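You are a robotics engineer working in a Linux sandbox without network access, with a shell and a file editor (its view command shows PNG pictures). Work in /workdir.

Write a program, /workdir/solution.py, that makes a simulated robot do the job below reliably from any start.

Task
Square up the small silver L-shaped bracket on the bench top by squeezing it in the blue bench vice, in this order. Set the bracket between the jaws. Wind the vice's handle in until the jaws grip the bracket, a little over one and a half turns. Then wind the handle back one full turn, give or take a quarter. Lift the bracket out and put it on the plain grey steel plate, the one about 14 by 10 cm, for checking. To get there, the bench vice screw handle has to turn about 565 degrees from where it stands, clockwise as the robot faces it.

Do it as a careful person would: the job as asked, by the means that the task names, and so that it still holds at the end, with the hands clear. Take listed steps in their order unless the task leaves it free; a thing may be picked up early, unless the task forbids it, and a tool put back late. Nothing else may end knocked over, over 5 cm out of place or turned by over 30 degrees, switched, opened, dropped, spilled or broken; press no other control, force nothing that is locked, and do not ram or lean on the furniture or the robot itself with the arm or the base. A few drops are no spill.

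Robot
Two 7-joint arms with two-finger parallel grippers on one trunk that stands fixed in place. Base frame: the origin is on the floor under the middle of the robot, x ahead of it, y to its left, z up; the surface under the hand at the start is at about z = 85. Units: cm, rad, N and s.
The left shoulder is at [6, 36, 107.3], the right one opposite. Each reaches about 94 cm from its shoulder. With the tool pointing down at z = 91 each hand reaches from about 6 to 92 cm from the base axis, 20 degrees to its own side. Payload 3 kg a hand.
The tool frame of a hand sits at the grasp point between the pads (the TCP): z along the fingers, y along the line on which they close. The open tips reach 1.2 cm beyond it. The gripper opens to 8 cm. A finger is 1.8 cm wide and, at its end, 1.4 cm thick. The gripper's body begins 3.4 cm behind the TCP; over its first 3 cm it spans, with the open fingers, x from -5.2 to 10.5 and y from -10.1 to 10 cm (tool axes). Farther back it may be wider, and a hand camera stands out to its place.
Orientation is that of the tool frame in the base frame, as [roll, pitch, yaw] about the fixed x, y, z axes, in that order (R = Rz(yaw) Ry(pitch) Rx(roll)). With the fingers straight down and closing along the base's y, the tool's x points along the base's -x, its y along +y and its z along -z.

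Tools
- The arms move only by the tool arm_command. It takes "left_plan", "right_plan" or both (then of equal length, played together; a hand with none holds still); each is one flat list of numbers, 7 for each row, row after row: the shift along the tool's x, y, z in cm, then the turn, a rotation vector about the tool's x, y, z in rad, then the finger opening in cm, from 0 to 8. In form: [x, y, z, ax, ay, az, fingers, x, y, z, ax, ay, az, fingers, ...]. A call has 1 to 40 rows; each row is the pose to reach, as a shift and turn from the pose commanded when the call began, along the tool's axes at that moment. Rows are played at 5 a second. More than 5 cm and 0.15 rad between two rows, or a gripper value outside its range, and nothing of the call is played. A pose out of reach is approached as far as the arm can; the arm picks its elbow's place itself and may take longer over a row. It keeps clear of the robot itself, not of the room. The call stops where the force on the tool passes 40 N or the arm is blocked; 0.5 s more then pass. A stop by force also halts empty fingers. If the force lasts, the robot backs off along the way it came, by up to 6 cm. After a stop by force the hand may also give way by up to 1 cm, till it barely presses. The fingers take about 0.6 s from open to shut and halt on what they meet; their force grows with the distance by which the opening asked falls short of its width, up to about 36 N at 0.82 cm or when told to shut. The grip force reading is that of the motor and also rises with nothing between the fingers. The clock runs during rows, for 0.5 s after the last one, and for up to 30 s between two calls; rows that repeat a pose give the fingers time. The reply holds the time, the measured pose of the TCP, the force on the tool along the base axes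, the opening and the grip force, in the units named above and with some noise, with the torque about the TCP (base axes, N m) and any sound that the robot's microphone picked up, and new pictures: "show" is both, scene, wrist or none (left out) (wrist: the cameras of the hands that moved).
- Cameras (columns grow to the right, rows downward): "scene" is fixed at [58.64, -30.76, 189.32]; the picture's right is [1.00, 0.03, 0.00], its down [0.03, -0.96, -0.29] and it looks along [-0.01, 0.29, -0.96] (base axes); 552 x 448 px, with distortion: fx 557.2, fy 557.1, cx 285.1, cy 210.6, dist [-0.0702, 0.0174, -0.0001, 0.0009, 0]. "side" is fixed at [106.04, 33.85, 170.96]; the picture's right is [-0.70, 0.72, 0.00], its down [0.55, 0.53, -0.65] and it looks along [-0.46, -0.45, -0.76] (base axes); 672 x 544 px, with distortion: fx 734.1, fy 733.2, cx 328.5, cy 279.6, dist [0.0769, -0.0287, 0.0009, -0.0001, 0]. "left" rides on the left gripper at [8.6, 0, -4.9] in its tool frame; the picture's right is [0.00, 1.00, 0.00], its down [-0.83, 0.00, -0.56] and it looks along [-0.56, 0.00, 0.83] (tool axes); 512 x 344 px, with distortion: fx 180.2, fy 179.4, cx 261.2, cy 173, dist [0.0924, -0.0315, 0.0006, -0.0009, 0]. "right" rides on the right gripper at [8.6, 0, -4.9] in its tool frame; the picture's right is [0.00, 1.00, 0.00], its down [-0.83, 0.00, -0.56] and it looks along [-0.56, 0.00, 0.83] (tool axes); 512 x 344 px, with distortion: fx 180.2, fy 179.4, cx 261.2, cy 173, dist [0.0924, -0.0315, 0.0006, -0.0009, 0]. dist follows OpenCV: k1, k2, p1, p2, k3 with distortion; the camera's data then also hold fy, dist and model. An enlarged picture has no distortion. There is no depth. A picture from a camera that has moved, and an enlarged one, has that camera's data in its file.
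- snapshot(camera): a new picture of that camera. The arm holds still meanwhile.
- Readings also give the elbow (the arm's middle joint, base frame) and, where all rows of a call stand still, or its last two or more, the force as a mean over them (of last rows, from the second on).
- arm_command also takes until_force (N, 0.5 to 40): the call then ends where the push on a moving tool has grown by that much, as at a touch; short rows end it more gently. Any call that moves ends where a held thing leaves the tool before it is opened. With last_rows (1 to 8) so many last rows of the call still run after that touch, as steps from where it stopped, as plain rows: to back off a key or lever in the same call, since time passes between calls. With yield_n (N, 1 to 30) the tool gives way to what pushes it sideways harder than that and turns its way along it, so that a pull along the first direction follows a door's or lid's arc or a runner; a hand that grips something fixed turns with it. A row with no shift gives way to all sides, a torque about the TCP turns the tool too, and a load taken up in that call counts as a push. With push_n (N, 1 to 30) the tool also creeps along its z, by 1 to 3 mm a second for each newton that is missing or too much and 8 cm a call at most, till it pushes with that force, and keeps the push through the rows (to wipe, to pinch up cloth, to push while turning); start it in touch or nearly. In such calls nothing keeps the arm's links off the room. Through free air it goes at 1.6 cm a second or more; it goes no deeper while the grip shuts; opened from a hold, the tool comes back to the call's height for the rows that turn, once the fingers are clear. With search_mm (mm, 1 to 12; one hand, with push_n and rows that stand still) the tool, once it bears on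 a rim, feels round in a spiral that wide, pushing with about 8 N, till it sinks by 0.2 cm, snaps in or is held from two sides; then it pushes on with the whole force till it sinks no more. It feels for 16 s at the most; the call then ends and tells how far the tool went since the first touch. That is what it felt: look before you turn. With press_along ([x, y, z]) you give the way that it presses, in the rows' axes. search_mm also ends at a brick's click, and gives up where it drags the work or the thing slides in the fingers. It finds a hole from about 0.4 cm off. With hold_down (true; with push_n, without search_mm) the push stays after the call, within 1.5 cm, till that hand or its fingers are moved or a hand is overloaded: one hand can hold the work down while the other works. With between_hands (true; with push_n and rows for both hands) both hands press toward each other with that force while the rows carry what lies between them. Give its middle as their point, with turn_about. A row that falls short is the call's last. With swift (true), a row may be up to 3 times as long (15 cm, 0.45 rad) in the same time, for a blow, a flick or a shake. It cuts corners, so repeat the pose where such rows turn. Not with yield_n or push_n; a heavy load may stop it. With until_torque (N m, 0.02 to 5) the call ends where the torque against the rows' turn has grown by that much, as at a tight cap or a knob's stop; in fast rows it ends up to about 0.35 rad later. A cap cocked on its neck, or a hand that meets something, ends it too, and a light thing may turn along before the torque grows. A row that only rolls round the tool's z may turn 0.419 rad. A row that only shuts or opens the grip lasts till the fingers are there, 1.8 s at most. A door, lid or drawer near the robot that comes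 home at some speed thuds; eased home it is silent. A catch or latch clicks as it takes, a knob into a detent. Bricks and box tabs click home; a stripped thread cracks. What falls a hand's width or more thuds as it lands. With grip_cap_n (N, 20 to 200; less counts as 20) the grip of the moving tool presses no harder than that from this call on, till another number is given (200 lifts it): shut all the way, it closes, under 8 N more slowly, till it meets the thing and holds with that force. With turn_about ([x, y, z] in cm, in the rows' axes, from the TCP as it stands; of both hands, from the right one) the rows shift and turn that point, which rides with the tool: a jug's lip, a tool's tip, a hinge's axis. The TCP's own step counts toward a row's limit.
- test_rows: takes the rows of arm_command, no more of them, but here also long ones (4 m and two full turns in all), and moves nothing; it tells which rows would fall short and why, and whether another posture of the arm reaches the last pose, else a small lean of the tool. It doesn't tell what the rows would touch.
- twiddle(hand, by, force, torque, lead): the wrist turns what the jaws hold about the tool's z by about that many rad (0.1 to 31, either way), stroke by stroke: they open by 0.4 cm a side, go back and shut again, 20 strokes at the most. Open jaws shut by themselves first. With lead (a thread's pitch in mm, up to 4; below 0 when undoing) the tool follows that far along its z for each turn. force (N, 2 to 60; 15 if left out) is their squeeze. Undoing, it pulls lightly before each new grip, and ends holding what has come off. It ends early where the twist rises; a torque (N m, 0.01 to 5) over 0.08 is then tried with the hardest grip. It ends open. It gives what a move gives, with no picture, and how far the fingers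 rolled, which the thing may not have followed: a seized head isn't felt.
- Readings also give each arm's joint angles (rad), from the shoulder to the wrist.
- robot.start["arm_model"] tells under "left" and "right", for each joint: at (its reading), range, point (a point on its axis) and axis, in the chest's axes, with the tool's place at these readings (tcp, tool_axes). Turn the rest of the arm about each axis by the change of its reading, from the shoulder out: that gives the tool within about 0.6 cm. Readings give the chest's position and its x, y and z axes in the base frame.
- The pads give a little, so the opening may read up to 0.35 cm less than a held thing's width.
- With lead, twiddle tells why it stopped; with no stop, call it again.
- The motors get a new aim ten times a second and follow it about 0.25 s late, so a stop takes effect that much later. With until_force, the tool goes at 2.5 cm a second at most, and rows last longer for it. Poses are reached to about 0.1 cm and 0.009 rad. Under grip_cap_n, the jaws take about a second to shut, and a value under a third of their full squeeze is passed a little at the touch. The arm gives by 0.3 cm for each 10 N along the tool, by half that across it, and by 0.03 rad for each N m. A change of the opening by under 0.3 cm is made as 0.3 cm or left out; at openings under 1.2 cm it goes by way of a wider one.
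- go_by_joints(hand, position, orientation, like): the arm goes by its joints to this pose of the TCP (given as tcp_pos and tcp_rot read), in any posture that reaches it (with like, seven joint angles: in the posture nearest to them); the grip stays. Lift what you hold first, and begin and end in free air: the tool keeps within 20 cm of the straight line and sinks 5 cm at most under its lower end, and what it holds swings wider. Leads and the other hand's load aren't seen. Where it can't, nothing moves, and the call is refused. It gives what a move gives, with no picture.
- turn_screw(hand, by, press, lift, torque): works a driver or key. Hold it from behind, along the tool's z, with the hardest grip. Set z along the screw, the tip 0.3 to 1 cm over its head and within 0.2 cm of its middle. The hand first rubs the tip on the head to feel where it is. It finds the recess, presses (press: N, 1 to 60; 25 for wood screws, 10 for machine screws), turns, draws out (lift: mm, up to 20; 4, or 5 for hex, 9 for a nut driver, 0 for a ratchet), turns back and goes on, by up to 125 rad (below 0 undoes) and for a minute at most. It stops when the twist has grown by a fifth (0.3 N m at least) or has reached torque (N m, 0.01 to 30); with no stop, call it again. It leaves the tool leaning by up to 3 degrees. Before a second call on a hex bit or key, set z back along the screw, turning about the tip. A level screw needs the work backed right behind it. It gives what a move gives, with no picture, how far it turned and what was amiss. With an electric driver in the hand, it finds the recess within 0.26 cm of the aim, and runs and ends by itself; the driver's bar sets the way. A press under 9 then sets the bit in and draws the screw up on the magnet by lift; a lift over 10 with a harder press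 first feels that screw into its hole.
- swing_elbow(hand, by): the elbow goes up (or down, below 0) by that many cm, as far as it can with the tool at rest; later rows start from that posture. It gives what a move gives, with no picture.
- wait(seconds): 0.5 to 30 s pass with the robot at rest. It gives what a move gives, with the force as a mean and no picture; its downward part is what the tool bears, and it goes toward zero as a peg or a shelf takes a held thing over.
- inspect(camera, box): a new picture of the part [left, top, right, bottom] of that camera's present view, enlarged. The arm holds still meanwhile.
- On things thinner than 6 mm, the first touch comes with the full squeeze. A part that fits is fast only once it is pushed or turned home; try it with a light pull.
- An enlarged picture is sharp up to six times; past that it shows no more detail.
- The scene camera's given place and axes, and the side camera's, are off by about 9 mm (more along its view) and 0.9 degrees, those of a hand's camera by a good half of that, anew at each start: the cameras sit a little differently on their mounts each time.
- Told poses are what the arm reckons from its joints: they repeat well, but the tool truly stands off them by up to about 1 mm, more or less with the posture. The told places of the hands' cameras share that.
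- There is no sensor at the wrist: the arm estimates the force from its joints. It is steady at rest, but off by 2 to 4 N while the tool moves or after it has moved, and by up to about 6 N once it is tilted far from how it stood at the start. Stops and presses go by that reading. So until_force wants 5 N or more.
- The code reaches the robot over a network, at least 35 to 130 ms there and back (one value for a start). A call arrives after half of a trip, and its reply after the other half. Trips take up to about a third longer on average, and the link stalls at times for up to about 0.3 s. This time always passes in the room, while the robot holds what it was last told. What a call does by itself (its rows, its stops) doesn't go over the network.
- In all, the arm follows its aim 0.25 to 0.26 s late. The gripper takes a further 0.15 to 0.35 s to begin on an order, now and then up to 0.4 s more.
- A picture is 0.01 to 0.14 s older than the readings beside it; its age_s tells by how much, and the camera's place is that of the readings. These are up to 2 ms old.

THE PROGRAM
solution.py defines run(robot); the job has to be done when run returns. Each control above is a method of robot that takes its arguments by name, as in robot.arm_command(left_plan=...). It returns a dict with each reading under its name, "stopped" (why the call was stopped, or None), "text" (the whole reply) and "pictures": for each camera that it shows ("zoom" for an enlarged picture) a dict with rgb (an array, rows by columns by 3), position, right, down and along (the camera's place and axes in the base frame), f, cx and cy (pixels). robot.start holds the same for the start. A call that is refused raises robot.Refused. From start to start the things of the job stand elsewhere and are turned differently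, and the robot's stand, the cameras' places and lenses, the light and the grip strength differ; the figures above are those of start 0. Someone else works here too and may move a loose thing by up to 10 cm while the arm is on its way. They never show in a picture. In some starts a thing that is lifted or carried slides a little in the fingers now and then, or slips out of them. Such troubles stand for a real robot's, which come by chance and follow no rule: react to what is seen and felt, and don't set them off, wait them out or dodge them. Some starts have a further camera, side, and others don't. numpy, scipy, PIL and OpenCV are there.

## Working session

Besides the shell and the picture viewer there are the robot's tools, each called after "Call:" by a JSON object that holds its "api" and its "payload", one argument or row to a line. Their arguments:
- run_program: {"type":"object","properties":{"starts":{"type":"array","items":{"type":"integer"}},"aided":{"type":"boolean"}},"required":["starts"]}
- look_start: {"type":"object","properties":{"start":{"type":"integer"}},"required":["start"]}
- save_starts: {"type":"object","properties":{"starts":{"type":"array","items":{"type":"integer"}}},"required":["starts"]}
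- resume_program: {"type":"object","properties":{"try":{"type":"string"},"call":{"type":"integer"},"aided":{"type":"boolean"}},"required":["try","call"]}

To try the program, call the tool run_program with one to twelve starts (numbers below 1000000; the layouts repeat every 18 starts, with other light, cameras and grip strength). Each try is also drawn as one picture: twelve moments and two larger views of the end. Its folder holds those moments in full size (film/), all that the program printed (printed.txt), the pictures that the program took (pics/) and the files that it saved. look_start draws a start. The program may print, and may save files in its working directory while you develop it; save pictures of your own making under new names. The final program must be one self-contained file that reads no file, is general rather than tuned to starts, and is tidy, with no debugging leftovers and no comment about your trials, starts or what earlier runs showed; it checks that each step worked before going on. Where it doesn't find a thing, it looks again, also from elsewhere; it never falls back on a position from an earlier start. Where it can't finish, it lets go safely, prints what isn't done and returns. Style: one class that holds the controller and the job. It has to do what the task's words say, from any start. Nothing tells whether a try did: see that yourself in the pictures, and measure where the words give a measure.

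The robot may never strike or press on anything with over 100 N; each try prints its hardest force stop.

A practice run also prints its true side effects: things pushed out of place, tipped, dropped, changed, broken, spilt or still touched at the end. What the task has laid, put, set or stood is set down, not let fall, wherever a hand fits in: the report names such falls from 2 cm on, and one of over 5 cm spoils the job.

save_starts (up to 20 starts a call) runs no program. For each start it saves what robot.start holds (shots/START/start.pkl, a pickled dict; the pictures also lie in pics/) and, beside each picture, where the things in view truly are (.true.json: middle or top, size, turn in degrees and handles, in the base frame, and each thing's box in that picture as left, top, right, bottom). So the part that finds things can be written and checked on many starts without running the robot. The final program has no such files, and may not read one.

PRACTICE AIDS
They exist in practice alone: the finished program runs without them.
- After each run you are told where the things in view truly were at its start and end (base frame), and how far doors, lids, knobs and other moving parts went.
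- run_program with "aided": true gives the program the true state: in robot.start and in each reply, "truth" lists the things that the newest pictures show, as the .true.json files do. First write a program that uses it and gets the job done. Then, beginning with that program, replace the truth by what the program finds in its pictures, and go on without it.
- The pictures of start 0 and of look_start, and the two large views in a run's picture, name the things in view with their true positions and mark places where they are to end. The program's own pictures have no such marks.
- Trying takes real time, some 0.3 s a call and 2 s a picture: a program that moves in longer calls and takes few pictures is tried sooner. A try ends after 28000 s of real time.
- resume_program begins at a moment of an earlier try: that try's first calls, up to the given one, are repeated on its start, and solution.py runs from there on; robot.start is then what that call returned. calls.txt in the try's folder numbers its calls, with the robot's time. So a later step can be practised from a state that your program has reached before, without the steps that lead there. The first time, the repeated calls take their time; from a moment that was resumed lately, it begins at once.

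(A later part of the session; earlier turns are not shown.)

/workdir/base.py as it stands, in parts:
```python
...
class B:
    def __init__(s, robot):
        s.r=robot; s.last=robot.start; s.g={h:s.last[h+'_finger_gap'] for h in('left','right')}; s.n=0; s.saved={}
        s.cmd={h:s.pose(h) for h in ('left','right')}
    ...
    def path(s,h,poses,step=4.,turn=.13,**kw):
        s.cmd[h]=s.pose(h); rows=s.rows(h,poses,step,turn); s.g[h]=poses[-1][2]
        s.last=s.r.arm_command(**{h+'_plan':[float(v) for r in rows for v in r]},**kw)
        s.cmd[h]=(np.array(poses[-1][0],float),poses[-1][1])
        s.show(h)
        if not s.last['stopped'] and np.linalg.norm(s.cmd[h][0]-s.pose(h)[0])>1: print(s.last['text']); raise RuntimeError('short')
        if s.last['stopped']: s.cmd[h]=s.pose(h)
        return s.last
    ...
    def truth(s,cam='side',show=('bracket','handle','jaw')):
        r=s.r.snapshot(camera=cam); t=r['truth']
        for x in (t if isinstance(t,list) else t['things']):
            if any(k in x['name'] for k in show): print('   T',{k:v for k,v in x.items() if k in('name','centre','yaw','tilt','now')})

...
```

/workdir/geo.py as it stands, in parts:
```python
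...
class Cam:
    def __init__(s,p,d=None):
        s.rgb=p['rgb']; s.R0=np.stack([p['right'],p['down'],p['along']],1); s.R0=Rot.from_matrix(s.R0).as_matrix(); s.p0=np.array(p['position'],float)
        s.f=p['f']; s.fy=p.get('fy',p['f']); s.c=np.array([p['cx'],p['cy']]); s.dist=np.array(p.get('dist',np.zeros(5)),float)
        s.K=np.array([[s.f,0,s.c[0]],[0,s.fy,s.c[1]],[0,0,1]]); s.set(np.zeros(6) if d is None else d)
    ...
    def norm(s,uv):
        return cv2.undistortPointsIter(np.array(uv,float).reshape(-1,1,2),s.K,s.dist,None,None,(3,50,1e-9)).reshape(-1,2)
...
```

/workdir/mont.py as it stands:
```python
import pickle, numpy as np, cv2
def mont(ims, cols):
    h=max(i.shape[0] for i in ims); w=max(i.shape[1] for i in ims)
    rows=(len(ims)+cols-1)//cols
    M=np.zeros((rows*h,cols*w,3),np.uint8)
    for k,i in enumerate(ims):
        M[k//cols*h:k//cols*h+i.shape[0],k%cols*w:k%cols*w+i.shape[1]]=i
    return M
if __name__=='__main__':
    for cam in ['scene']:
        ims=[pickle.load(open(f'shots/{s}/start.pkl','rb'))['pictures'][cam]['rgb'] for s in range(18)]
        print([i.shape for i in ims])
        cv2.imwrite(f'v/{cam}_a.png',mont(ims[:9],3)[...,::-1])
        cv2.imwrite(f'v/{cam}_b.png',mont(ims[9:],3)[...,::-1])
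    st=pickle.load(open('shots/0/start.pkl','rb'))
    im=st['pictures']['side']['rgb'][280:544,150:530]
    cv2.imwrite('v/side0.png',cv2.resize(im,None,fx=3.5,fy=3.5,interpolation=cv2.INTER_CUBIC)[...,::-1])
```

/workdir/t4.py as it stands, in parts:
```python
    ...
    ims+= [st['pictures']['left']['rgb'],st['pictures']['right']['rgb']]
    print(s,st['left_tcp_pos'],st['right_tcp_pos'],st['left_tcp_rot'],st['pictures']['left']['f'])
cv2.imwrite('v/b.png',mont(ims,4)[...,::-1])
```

```bash
mkdir -p /workdir/src; cd /workdir; cat > src/a_geo.py <<'E'
"""Square up an L-shaped bracket in a bench vice and lay it on the steel plate.

Lengths are in cm, angles in degrees, and poses are 4 x 4 matrices in the base frame.
"""
from types import SimpleNamespace as Record

import cv2
import numpy as np
from scipy.optimize import least_squares
from scipy.spatial.transform import Rotation

X, Y, Z = np.eye(3)


# ---------------------------------------------------------------- poses and solids

def pose(position=(0, 0, 0), rotation=np.eye(3)):
    result = np.eye(4)
    result[:3, :3], result[:3, 3] = rotation, position
    return result


def spin(axis, degrees):
    return pose(rotation=Rotation.from_rotvec(axis * np.radians(degrees)).as_matrix())


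def nudge(change):
    """The pose for a shift and a rotation vector (rad)."""
    return pose(change[:3], Rotation.from_rotvec(change[3:6]).as_matrix())


def apply(frame, points):
    """The points in one frame, or in each of a stack of frames."""
    shift = frame[..., :3, 3]
    return np.asarray(points) @ frame[..., :3, :3].swapaxes(-1, -2) + (shift[:, None] if shift.ndim > 1 else shift)


def unit(vectors):
    return vectors / (np.linalg.norm(vectors, axis=-1, keepdims=True) + 1e-9)


def apart(a, b):
    """The distance and the angle between two poses."""
    turn = Rotation.from_matrix(a[:3, :3].T @ b[:3, :3]).magnitude()
    return np.linalg.norm(a[:3, 3] - b[:3, 3]), np.degrees(turn)


def heading(frame):
    return np.degrees(np.arctan2(frame[1, 0], frame[0, 0]))


def spans(*rows):
    """Boxes as their low and high corners, from rows of x0, x1, y0, y1, z0, z1."""
    return np.array(rows, float).reshape(-1, 3, 2).swapaxes(1, 2)


def ticks(low, high, step):
    count = max(1, round((high - low) / step))
    return low + (np.arange(count) + .5) * (high - low) / count


def lattice(*axes):
    return np.stack(np.meshgrid(*axes, indexing='ij'), -1).reshape(-1, len(axes))


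def inside(boxes, points):
    points = points[..., None, :]
    return ((points > boxes[:, 0]) & (points < boxes[:, 1])).all(-1).any(-1)


def screened(boxes, points, eye):
    """Which points a box hides from the eye."""
    way = unit(eye - points)
    way = np.where(abs(way) < 1e-9, 1e-9, way)[:, None, None]
    hits = (boxes - points[:, None, None]) / way
    enter, leave = hits.min(2).max(2), hits.max(2).min(2)
    return (leave > np.maximum(enter, 0) + .03).any(1)


def solid(boxes, step, holes=()):
    """A solid made of boxes, with points along its edges and hole rims, and over its faces."""
    edges, faces = [], []
    for box in boxes:
        for k in range(3):
            i, j = (k + 1) % 3, (k + 2) % 3
            axis, u, v = np.eye(3)[[k, i, j]]
            points = lattice(ticks(*box[:, k], step), box[:, i], box[:, j]) @ [axis, u, v]
            filled = sum(inside(boxes, points + .01 * (a * u + b * v)) * 1 for a in (-1, 1) for b in (-1, 1))
            edges += [[*point, *axis] for point in points[filled % 2 == 1]]
            for level, normal in zip(box[:, k], (-axis, axis)):
                points = lattice([level], ticks(*box[:, i], 2 * step), ticks(*box[:, j], 2 * step)) @ [axis, u, v]
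                faces += [[*point, *normal] for point in points[~inside(boxes, points + .01 * normal)]]
    edges, faces = np.array(edges), np.array(faces)
    for centre, axis, radius in holes:
        rim = np.array([spin(axis, a)[:3, :3] @ np.roll(axis, 1) for a in range(0, 360, 45)])
        edges = np.r_[edges, np.c_[centre + radius * rim, np.cross(axis, rim)]]
        faces = faces[np.linalg.norm(faces[:, :3] - centre, axis=1) > 2.2 * radius]
    return Record(boxes=boxes, edges=edges[:, :3], tangents=edges[:, 3:], faces=faces[:, :3], normals=faces[:, 3:])

E
cat > src/c_vis.py <<'E'

# ---------------------------------------------------------------- pictures

def make_view(picture, tool, gap, mount):
    """A picture without distortion, with its camera's pose corrected by the mount's error."""
    lens = np.array([[picture['f'], 0, picture['cx']], [0, picture.get('fy', picture['f']), picture['cy']], [0, 0, 1]])
    rgb = np.ascontiguousarray(picture['rgb'], np.uint8)
    if 'dist' in picture:
        rgb = cv2.undistort(rgb, lens, np.array(picture['dist'], float))
    axes = np.stack([picture[name] for name in ('right', 'down', 'along')], 1)
    told = pose(picture['position'], Rotation.from_matrix(axes).as_matrix())
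    smooth = cv2.GaussianBlur(rgb.astype(np.float32), (0, 0), .8) + 10
    red, green, blue = smooth.transpose(2, 0, 1)
    colours = dict(green=(green > 1.22 * red) & (green > 1.03 * blue),
                   blue=(blue > 1.3 * red) & (blue > 1.12 * green),
                   grey=(smooth.max(2) < 1.25 * smooth.min(2)) & (green > 45),
                   black=smooth.max(2) < 62)
    return Record(rgb=rgb, log=np.log(smooth), colours=colours, lens=lens, told=told, eye=told @ mount,
                  hand=(tool, hand_boxes(gap)))


def project(view, points):
    local = (points - view.eye[:3, 3]) @ view.eye[:3, :3]
    return local[..., :2] / np.maximum(local[..., 2:], .1) * view.lens[[0, 1], [0, 1]] + view.lens[:2, 2]


def onto_level(view, pixels, height):
    """Where the rays through the pixels meet a level plane."""
    rays = np.c_[pixels, np.ones(len(pixels))] @ np.linalg.inv(view.lens).T @ view.eye[:3, :3].T
    return view.eye[:3, 3] + rays * (height - view.eye[2, 3]) / np.minimum(rays[:, 2:], -1e-3)


def sample(image, pixels):
    flat = pixels.reshape(len(pixels), -1, 2).astype(np.float32)
    values = cv2.remap(image.astype(np.float32, copy=False), flat, None, cv2.INTER_LINEAR)
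    return values.reshape(pixels.shape[:-1] + image.shape[2:])


def pixel_size(view, points):
    """Pixels per cm at the points."""
    return view.lens[0, 0] / np.maximum((points - view.eye[:3, 3]) @ view.eye[:3, 2], 1)


def in_sight(view, points, blockers=()):
    """Which points lie in the picture, hidden neither by the hand nor by the (frame, boxes) given."""
    pixels = project(view, points)
    seen = ((pixels > 3) & (pixels < np.array(view.rgb.shape[1::-1]) - 4)).all(1)
    for frame, boxes in [view.hand, *blockers]:
        back = np.linalg.inv(frame)
        seen &= ~screened(boxes, apply(back, points), apply(back, view.eye[:3, 3]))
    return seen


def edge_normals(view, points, tangents):
    way = unit(project(view, points + .05 * tangents) - project(view, points))
    return np.c_[-way[:, 1], way[:, 0]]


def match_edges(view, shape, frame, reach, blockers):
    """For each edge point in sight, the picture's edge within reach across it, and how clear that is."""
    points = apply(frame, shape.edges)
    index = np.flatnonzero(in_sight(view, points, [(frame, shape.boxes), *blockers]))
    if not len(index):
        return None
    points = points[index]
    normals = edge_normals(view, points, shape.tangents[index] @ frame[:3, :3].T)
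    pixels, scale = project(view, points), pixel_size(view, points)
    steps = np.linspace(-1, 1, 25)
    width = np.maximum(reach * scale, 2.)
    line = pixels[:, None] + normals[:, None] * (width[:, None] * steps)[..., None]
    along = (normals[:, ::-1] * [1, -1] * .1 * scale[:, None])[:, None]
    across = (normals * np.maximum(.05 * scale, .8)[:, None])[:, None]
    rise = sum(sample(view.log, line + k * along + across) - sample(view.log, line + k * along - across)
               for k in (-1, 0, 1)) / 3
    rise = np.linalg.norm(rise, axis=2)
    peak = (rise[:, 1:-1] >= rise[:, :-2]) & (rise[:, 1:-1] >= rise[:, 2:])
    best = 1 + (peak * rise[:, 1:-1] / (rise[:, 1:-1] + .4) * np.exp(-steps[1:-1] ** 2)).argmax(1)
    rows = np.arange(len(index))
    before, top, after = rise[rows, best - 1], rise[rows, best], rise[rows, best + 1]
    offset = width * (steps[best] + np.clip((after - before) / (4 * top - 2 * after - 2 * before + 1e-6), -.5, .5) / 12)
    return Record(view=view, points=shape.edges[index], normals=normals, scale=scale,
                  target=(pixels * normals).sum(1) + offset, weight=peak.any(1) * top ** 2 / (top ** 2 + .15 ** 2))


def misfit(match, frame):
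    pixels = project(match.view, apply(frame, match.points))
    return ((pixels * match.normals).sum(1) - match.target) / match.scale


def fit(shape, frame, views, freedom, reaches=(.6, .4, .25, .15), blockers=()):
    """Draws the solid's edges onto the pictures' edges; freedom is how far each of its six ways may give."""
    change, freedom = np.zeros(6), np.array(freedom) * np.repeat([1, np.pi / 180], 3)
    for reach in reaches:
        matches = [match_edges(view, shape, frame @ nudge(change * freedom), reach, blockers) for view in views]
        matches = [match for match in matches if match]

        def residuals(trial):
            moved = frame @ nudge(trial * freedom)
            errors = [(misfit(match, moved) * 4 / reach, match.weight) for match in matches]
            return np.concatenate([np.sign(e) * np.sqrt(w * np.log1p(e * e)) for e, w in errors] + [trial])
        change = least_squares(residuals, change, method='trf', diff_step=None, max_nfev=8, ftol=1e-3).x
    return frame @ nudge(change * freedom)


def bench_texture(view, grid, height, scale):
    """The bench top's mottling as seen from straight above, and where the picture shows bare bench."""
    pixels = project(view, np.dstack([grid, np.full(grid.shape[:2], height)]))
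    bare = cv2.erode(view.colours['green'].astype(np.uint8), np.ones((5, 5)), borderValue=0)
    bare = (sample(bare, pixels) > .99).astype(np.float32)
    shade = sample(view.log, pixels).mean(2) * bare
    fine, coarse = (cv2.GaussianBlur(shade, (0, 0), size * scale) / (cv2.GaussianBlur(bare, (0, 0), size * scale) + 1e-3)
                    for size in (.22, 1.))
    return np.clip(fine - coarse, -.06, .06) * bare, bare


def match_patches(first, second, half, reach):
    """Pairs of grid cells at which two bench textures show the same patch."""
    pairs, edge = [], half + reach
    for u, v in lattice(*(np.arange(edge, size - edge - 1, half) for size in first[0].shape)):
        patch = np.s_[u - half:u + half + 1, v - half:v + half + 1]
        if min(first[1][patch].mean(), second[1][patch].mean()) < .85:
            continue
        likeness = cv2.matchTemplate(second[0][u - edge:u + edge + 1, v - edge:v + edge + 1], first[0][patch],
                                     cv2.TM_CCOEFF_NORMED)
        a, b = np.unravel_index(likeness.argmax(), likeness.shape)
        if likeness[a, b] > .4 and 0 < min(a, b) and max(a, b) < 2 * reach:
            before, after = likeness[[a - 1, a], [b, b - 1]], likeness[[a + 1, a], [b, b + 1]]
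            fraction = (after - before) / (4 * likeness[a, b] - 2 * after - 2 * before + 1e-9)
            pairs.append([(u, v), np.array([u + a - reach, v + b - reach]) + fraction])
    return np.array(pairs).reshape(-1, 2, 2)


def calibrate(groups, height, scale=5):
    """Finds each hand camera's mount error and the bench's height, so that all views of the bench agree.

    Returns the mounts, the height and, for each camera, the count of patches that agree.
    """
    corner = np.array([40., -55.])
    cells = [np.arange(size * scale) / scale for size in (70, 110)]
    grid = corner + lattice(*cells).reshape(len(cells[0]), -1, 2)
    views = [(k, view) for k, group in enumerate(groups) for view in group]
    spread = np.array([.6, .6, .6, .01, .01, .01] * len(groups) + [3.])

    def adopt(trial):
        mounts = [nudge(change) for change in (trial * spread)[:-1].reshape(-1, 6)]
        for k, view in views:
            view.eye = view.told @ mounts[k]
        return mounts, height + trial[-1] * spread[-1]

    def errors(trial):
        level = adopt(trial)[1]
        return [(onto_level(a, at_a, level) - onto_level(b, at_b, level))[:, :2] for _, a, at_a, b, at_b in links]

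    state = np.zeros(len(spread))
    for reach, noise in ((3.5, .3), (1., .1), (.6, .05)):
        level = adopt(state)[1]
        textures = [bench_texture(view, grid, level, scale) for _, view in views]
        links = []
        for i, (k, a) in enumerate(views):
            for j, (m, b) in enumerate(views[:i]):
                pairs = match_patches(textures[i], textures[j], int(3.5 * scale), int(reach * scale))
                spots = np.dstack([corner + pairs / scale, np.full(pairs.shape[:2], level)])
                links.append(({k, m}, a, project(a, spots[:, 0]), b, project(b, spots[:, 1])))
        state = least_squares(lambda trial: np.r_[np.concatenate(errors(trial)).ravel() / noise, trial / 2],
                              state, loss='cauchy').x
    agreed = [(np.linalg.norm(error, axis=1) < .15).sum() for error in errors(state)]
    return (*adopt(state), [sum(n for n, link in zip(agreed, links) if k in link[0]) for k in range(len(groups))])

E
cat > src/b_model.py <<'E'

def hand_boxes(gap):
    half = gap / 2
    sides = [(-1., 1., half - .1, half + 1.6, -1.4, 1.35), (-1.3, 1.3, half + .3, half + 4., -2.6, -.6), (-1.8, 1.8, half + .3, half + 6., -4, -2.)]
    return spans(*sides, *[(a, b, -d, -c, e, f) for a, b, c, d, e, f in sides], (-5.2, 2.8, -14, 14, -12, -3.4))

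E
cat > dev.py <<'E'
import pickle,numpy as np,cv2,glob,sys,types,os
from mont import mont
src=''.join(open(f).read() for f in sorted(glob.glob('/workdir/src/*.py')))
exec(compile(src,'main','exec'))
np.set_printoptions(precision=2,suppress=True,linewidth=160)
def V(p,mount=np.eye(4)): return make_view(p,pose(*p['tool']),p['gap'],mount)
def start_view(st,h): 
    return make_view(st['pictures'][h],pose(st[h+'_tcp_pos'],Rotation.from_euler('xyz',st[h+'_tcp_rot']).as_matrix()),st[h+'_finger_gap'],np.eye(4))
def load6(s):
    d=pickle.load(open(f'/workdir/runs/006_start{s}/saved.pkl','rb')); st=pickle.load(open(f'/workdir/shots/{s}/start.pkl','rb'))
    f=f'/workdir/runs/006_start{s}/cal.pkl'
    if not os.path.exists(f):
        L=[V(d['lc%d'%i]) for i in range(5)]+[start_view(st,'left')]; R=[V(d['rc%d'%i]) for i in range(5)]+[start_view(st,'right')]
        pickle.dump(calibrate([L,R],85.),open(f,'wb'))
    m,z,n=pickle.load(open(f,'rb'))
    W={}
    for k,p in d.items():
        W[k]=V(p,m[0] if k[:2] in('lc','lv') else m[1]); W[k].truth={t['name']:t for t in p['truth']}
    for i,h in enumerate(('left','right')):
        W[h]=start_view(st,h); W[h].eye=W[h].told@m[i]
    return W,z,n
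def draw(view,items,k=1,crop=None,label=None,hand=False):
    im=cv2.resize(view.rgb,None,fx=k,fy=k,interpolation=cv2.INTER_CUBIC)
    bl=[(f,s.boxes) for s,f in items]
    for (shape,frame),col in zip(items,[(255,0,0),(255,255,0),(255,0,255),(0,255,255)]*3):
        P=apply(frame,shape.edges); ok=in_sight(view,P,bl)
        for u in project(view,P[ok]): cv2.circle(im,tuple((((u+.5)*k-.5)*16).round().astype(int)),12,col,-1,cv2.LINE_AA,4)
    if hand:
        P=apply(view.hand[0],solid(view.hand[1],.15).edges)
        for u in project(view,P): 
            if abs(u).max()<2000: cv2.circle(im,tuple((((u+.5)*k-.5)*16).round().astype(int)),8,(255,128,0),-1,cv2.LINE_AA,4)
    if crop is not None:
        c,w=crop; u=(project(view,np.array(c))*k).astype(int); im=cv2.getRectSubPix(im,(w,w),(float(u[0]),float(u[1])))
    if label: cv2.putText(im,label,(4,14),0,.45,(255,255,0),1)
    return im
def save(ims,cols,name='v/a.png'): cv2.imwrite('/workdir/'+name,mont(ims,cols)[...,::-1])
E
cat > t6.py <<'E'
from dev import *
import time
for s in range(11):
    t=time.time(); W,z,n=load6(s); print(s,round(z,2),n,round(time.time()-t,1))
B=spans((0,.65,-7.45,7.45,8,11.5),(.65,5.75,-7.4,7.4,7,11.5),(-5.45,-4.75,-7.45,7.45,8,11.5),(-10.6,-5.45,-7.4,7.4,7.5,11.5),(-3.43,-2.63,-7.5,7.5,7.5,10.3),(-1,-.2,-7.5,7.5,7.5,10.3),(-1.3,0,3.2,4.4,10.3,11.4),(-21,5,-7,7,3.5,7.5),(-20,7,-10,10,2,3.5),(-21,-18.5,-3,3,7,11.5))
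S=solid(B,.5)
W,z,n=load6(0)
save([draw(W[k],[(S,pose([82,10,85]))],2,hand=k in('rc3','lc0')) for k in ('lc0','lv0','rc1','rc3')],2)
E
python3 t6.py
```

```text
Traceback (most recent call last):
  File "/workdir/t6.py", line 4, in <module>
    t=time.time(); W,z,n=load6(s); print(s,round(z,2),n,round(time.time()-t,1))
                         ~~~~~^^^
  File "/workdir/dev.py", line 18, in load6
    W[k]=V(p,m[0] if k[:2] in('lc','lv') else m[1]); W[k].truth={t['name']:t for t in p['truth']}
                                                                                      ~^^^^^^^^^
KeyError: 'truth'
```

View /workdir/v/a.png

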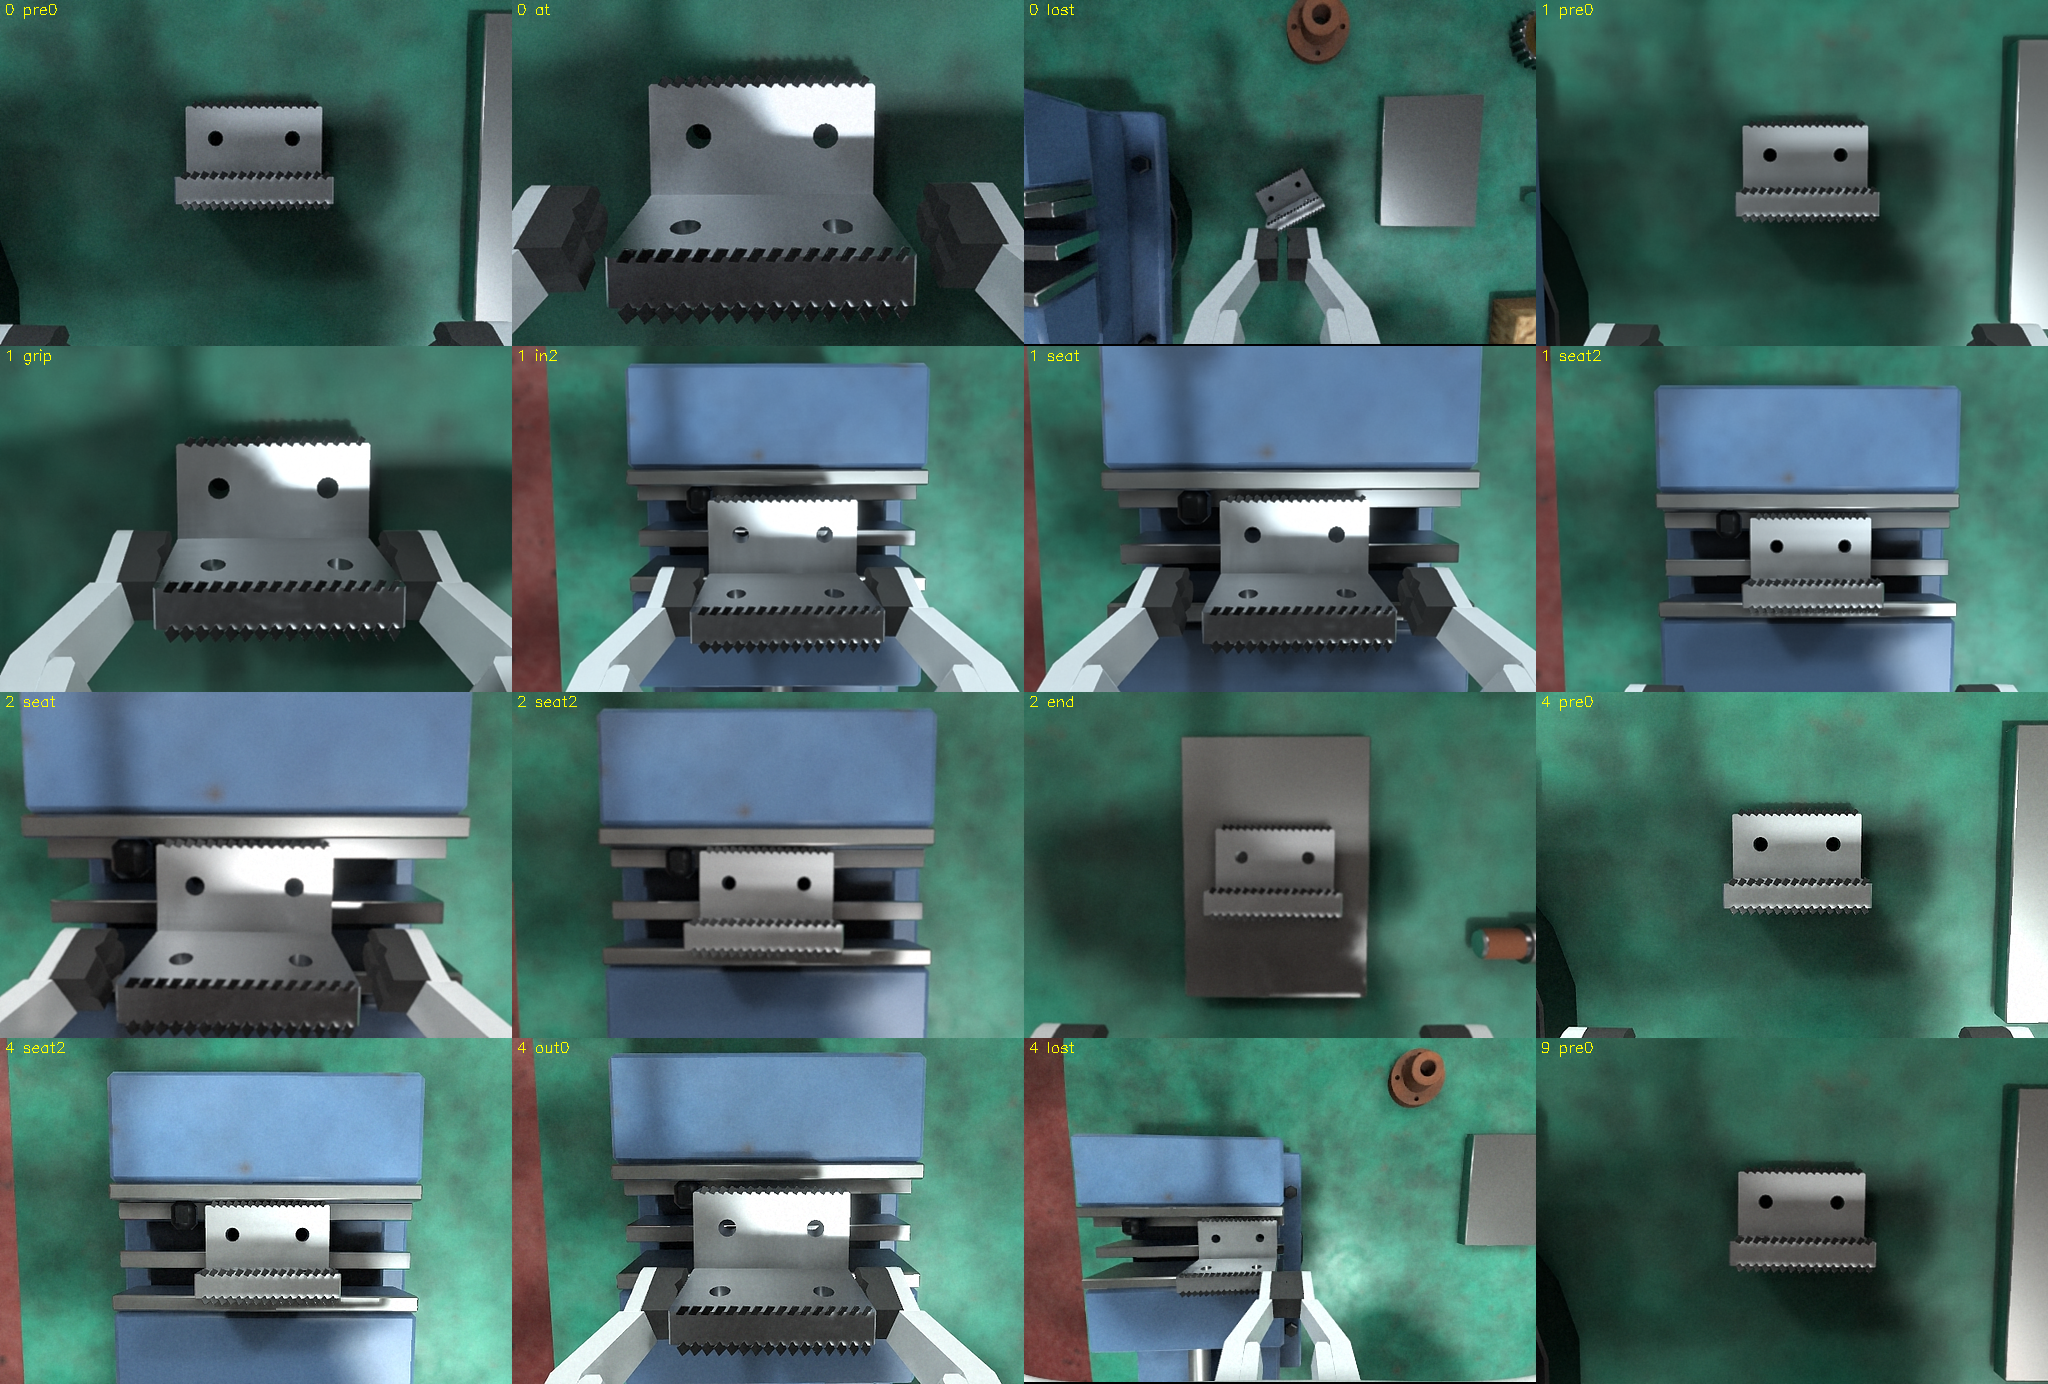

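```bash
cd /workdir; sed -i "s/for t in p\['truth'\]}/for t in p.get('truth',[])}/" dev.py; rm v/a.png; python3 t6.py
```

```text
0 84.99 [np.int64(1235), np.int64(1474)] 0.4
1 84.91 [np.int64(929), np.int64(1464)] 5.7
2 84.94 [np.int64(995), np.int64(1269)] 5.5
3 84.91 [np.int64(930), np.int64(1213)] 5.0
4 85.01 [np.int64(1043), np.int64(1562)] 5.2
5 84.98 [np.int64(873), np.int64(1194)] 5.2
6 84.99 [np.int64(905), np.int64(1351)] 5.5
7 84.89 [np.int64(1206), np.int64(1556)] 5.6
8 84.98 [np.int64(1737), np.int64(2087)] 6.0
9 85.02 [np.int64(952), np.int64(1353)] 5.6
10 84.93 [np.int64(1416), np.int64(1677)] 5.6
```

View /workdir/v/a.png

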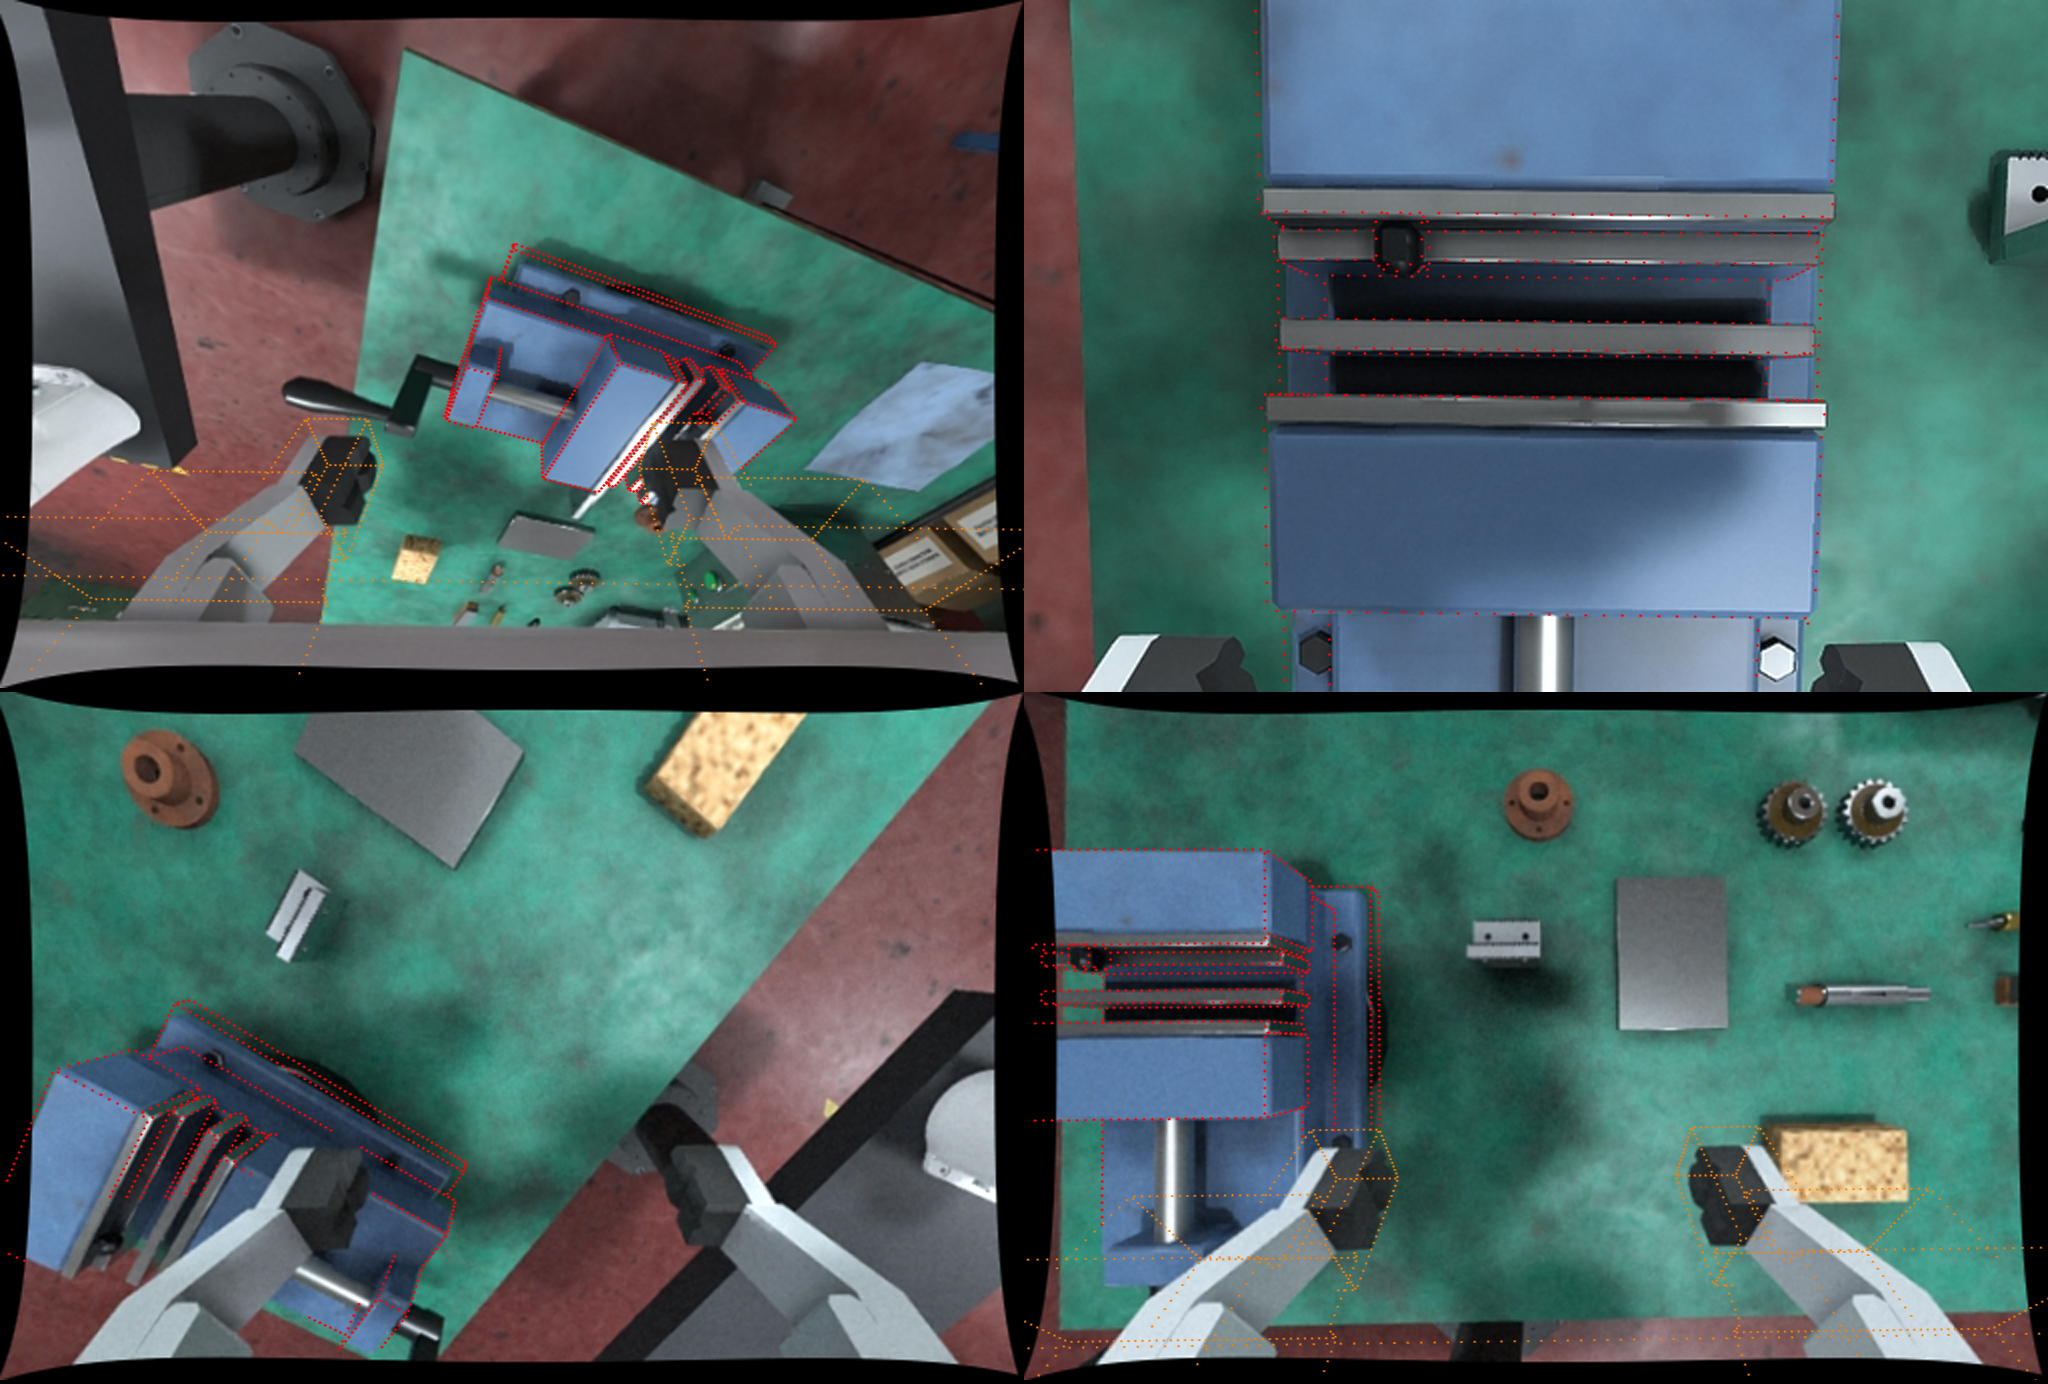

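```bash
cd /workdir; python3 - <<'E'
import re
s=open('src/c_vis.py').read()
s=s.replace("""    rgb = np.ascontiguousarray(picture['rgb'], np.uint8)
    if 'dist' in picture:
        rgb = cv2.undistort(rgb, lens, np.array(picture['dist'], float))
""","""    rgb = np.ascontiguousarray(picture['rgb'], np.uint8)
    rgb, valid = (cv2.undistort(image, lens, np.array(picture.get('dist', [0] * 5), float))
                  for image in (rgb, np.ones(rgb.shape[:2], np.float32)))
""")
s=s.replace("""lens=lens, told=told, eye=told @ mount,
                  hand=(tool, hand_boxes(gap)))""","""lens=lens, told=told, eye=told @ mount,
                  valid=cv2.erode(valid, np.ones((9, 9)), borderValue=0), hand=(tool, hand_boxes(gap)))""")
s=s.replace("""    pixels = project(view, points)
    seen = ((pixels > 3) & (pixels < np.array(view.rgb.shape[1::-1]) - 4)).all(1)
""","""    seen = sample(view.valid, project(view, points)) > .99
""")
open('src/c_vis.py','w').write(s)
open('src/b_model.py','w').write('''
def hand_boxes(gap):
    half = gap / 2
    finger = [(-1., 1., half - .05, half + 1.5, -1., 1.25), (-1.1, 1.1, half + .2, half + 2.2, -2.2, -.7),
              (-1.3, 1.3, half + .5, half + 3.3, -4., -1.9)]
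    return spans(*finger, *[(a, b, -d, -c, e, f) for a, b, c, d, e, f in finger], (-5.2, 2.5, -16, 16, -12, -3.4))

''')
E
cat > t7.py <<'E'
from dev import *
B=spans((0,.65,-7.45,7.45,8,11.5),(.65,5.75,-7.4,7.4,7,11.45),(-5.45,-4.75,-7.45,7.45,8,11.5),(-10.6,-5.45,-7.4,7.4,7.5,11.45),(-3.43,-2.63,-7.5,7.5,7.5,10.3),(-1,-.2,-7.5,7.5,7.5,10.3),(-1.3,0,3.2,4.4,10.3,11.4),(-21,5,-7,7,3.5,7.5),(-19.6,6.6,-9.5,9.5,2,3.5),(-21,-18.5,-3,3,7,11.5))
data=[]
for s in range(11):
    W,z,n=load6(s); top=np.array(W['rc3'].truth['bench vice']['top'])
    F=pose(top+[2.3,0,-10.3])
    vs=[W[k] for k in W if k[:2] in('lc','lv','rc') or k in('left','right')]
    F2=fit(solid(B,.6),F,vs,[1,1,1,.001,.001,3]); print(s,(F2[:3,3]-F[:3,3]).round(2),round(heading(F2),2),round(z,2))
    data.append((F2,vs))
for reach in (.7,.5,.35,.25,.2):
    S=solid(B,.6); A=[];b=[];w=[]
    for F,vs in data:
        for v in vs:
            m=match_edges(v,S,F,reach,())
            if not m: continue
            e0=misfit(m,F); J=np.stack([(misfit(m,F@pose(.01*a))-e0)/.01 for a in np.eye(3)],1)
            P=m.points; rows=np.zeros((len(P),len(B),2,3)); done=np.zeros(len(P),bool)
            for i,box in enumerate(B):
                on=(abs(P[:,None]-box)<1e-6); ins=((P>box[0]-1e-6)&(P<box[1]+1e-6)).all(1)&(on.sum((1,2))==2)&~done
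                rows[ins,i]=on[ins]*J[ins][:,None]; done|=ins
            A.append(rows.reshape(len(P),-1)); b.append(-e0); w.append(m.weight*np.minimum(m.scale/10,1.5)**2)
    A=np.concatenate(A);b=np.concatenate(b);w=np.concatenate(w); x=np.zeros(A.shape[1])
    for it in range(8):
        ww=w/(1+((A@x-b)*4/reach)**2); H=(A*ww[:,None]).T@A; x=np.linalg.solve(H+np.eye(len(x))*20,(A*ww[:,None]).T@b)
    B=B+x.reshape(B.shape)
print(B.swapaxes(1,2).reshape(-1,6)); print(np.diag(H).reshape(B.shape).swapaxes(1,2).reshape(-1,6).round())
np.save('B.npy',B)
E
time python3 t7.py
```

```text
0 [-0.01 -0.06 -0.07] -0.04 84.99
1 [-0.   -0.06 -0.16] -0.04 84.91
2 [ 0.08  0.   -0.06] 0.03 84.94
3 [ 0.12  0.06 -0.07] 0.1 84.91
4 [-0.   -0.08 -0.1 ] -0.04 85.01
5 [ 0.09 -0.11 -0.11] 0.12 84.98
6 [-0.07 -0.02 -0.05] -0.05 84.99
7 [ 0.01  0.01 -0.1 ] -0.03 84.89
8 [-0.01 -0.03 -0.12] -0.02 84.98
9 [ 0.1  -0.12 -0.14] -0.09 85.02
10 [ 0.03 -0.07 -0.1 ] -0.07 84.93
[[ -0.08   0.66  -7.48   7.46   8.1   11.35]
 [  0.64   5.76  -7.43   7.38   7.1   11.47]
 [ -5.45  -4.7   -7.4    7.38   8.14  11.57]
 [-10.66  -5.43  -7.39   7.45   8.09  11.25]
 [ -3.51  -2.61  -7.42   7.43   7.92  10.4 ]
 [ -0.99  -0.08  -7.51   7.51   7.92  10.18]
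 [ -1.34  -0.11   3.4    4.52  10.53  11.24]
 [-21.01   5.07  -6.99   6.95   3.5    7.58]
 [-19.4    6.83  -9.64   9.58   2.13   3.58]
 [-21.   -18.58  -2.77   2.78   7.    10.82]]
[[1563.   23.   63.   83.    2.  186.]
 [1634.  583.  241.  336.    8.  553.]
 [1814. 3043.  101.  108.   27.  250.]
 [ 932.    2.  478.  420.   52.  345.]
 [2498. 2455.   68.  108.   16.  210.]
 [2259.   14.   94.  149.   39.  143.]
 [ 168.  166.  175.  146.   22.   52.]
 [ 198.    4.  560.  379.    3.  340.]
 [  27.   28.  568.  369.   34.  161.]
 [ 185.  227.   89.   91.    0.  106.]]
real	0m20.319s
user	0m26.008s
sys	0m0.964s
```

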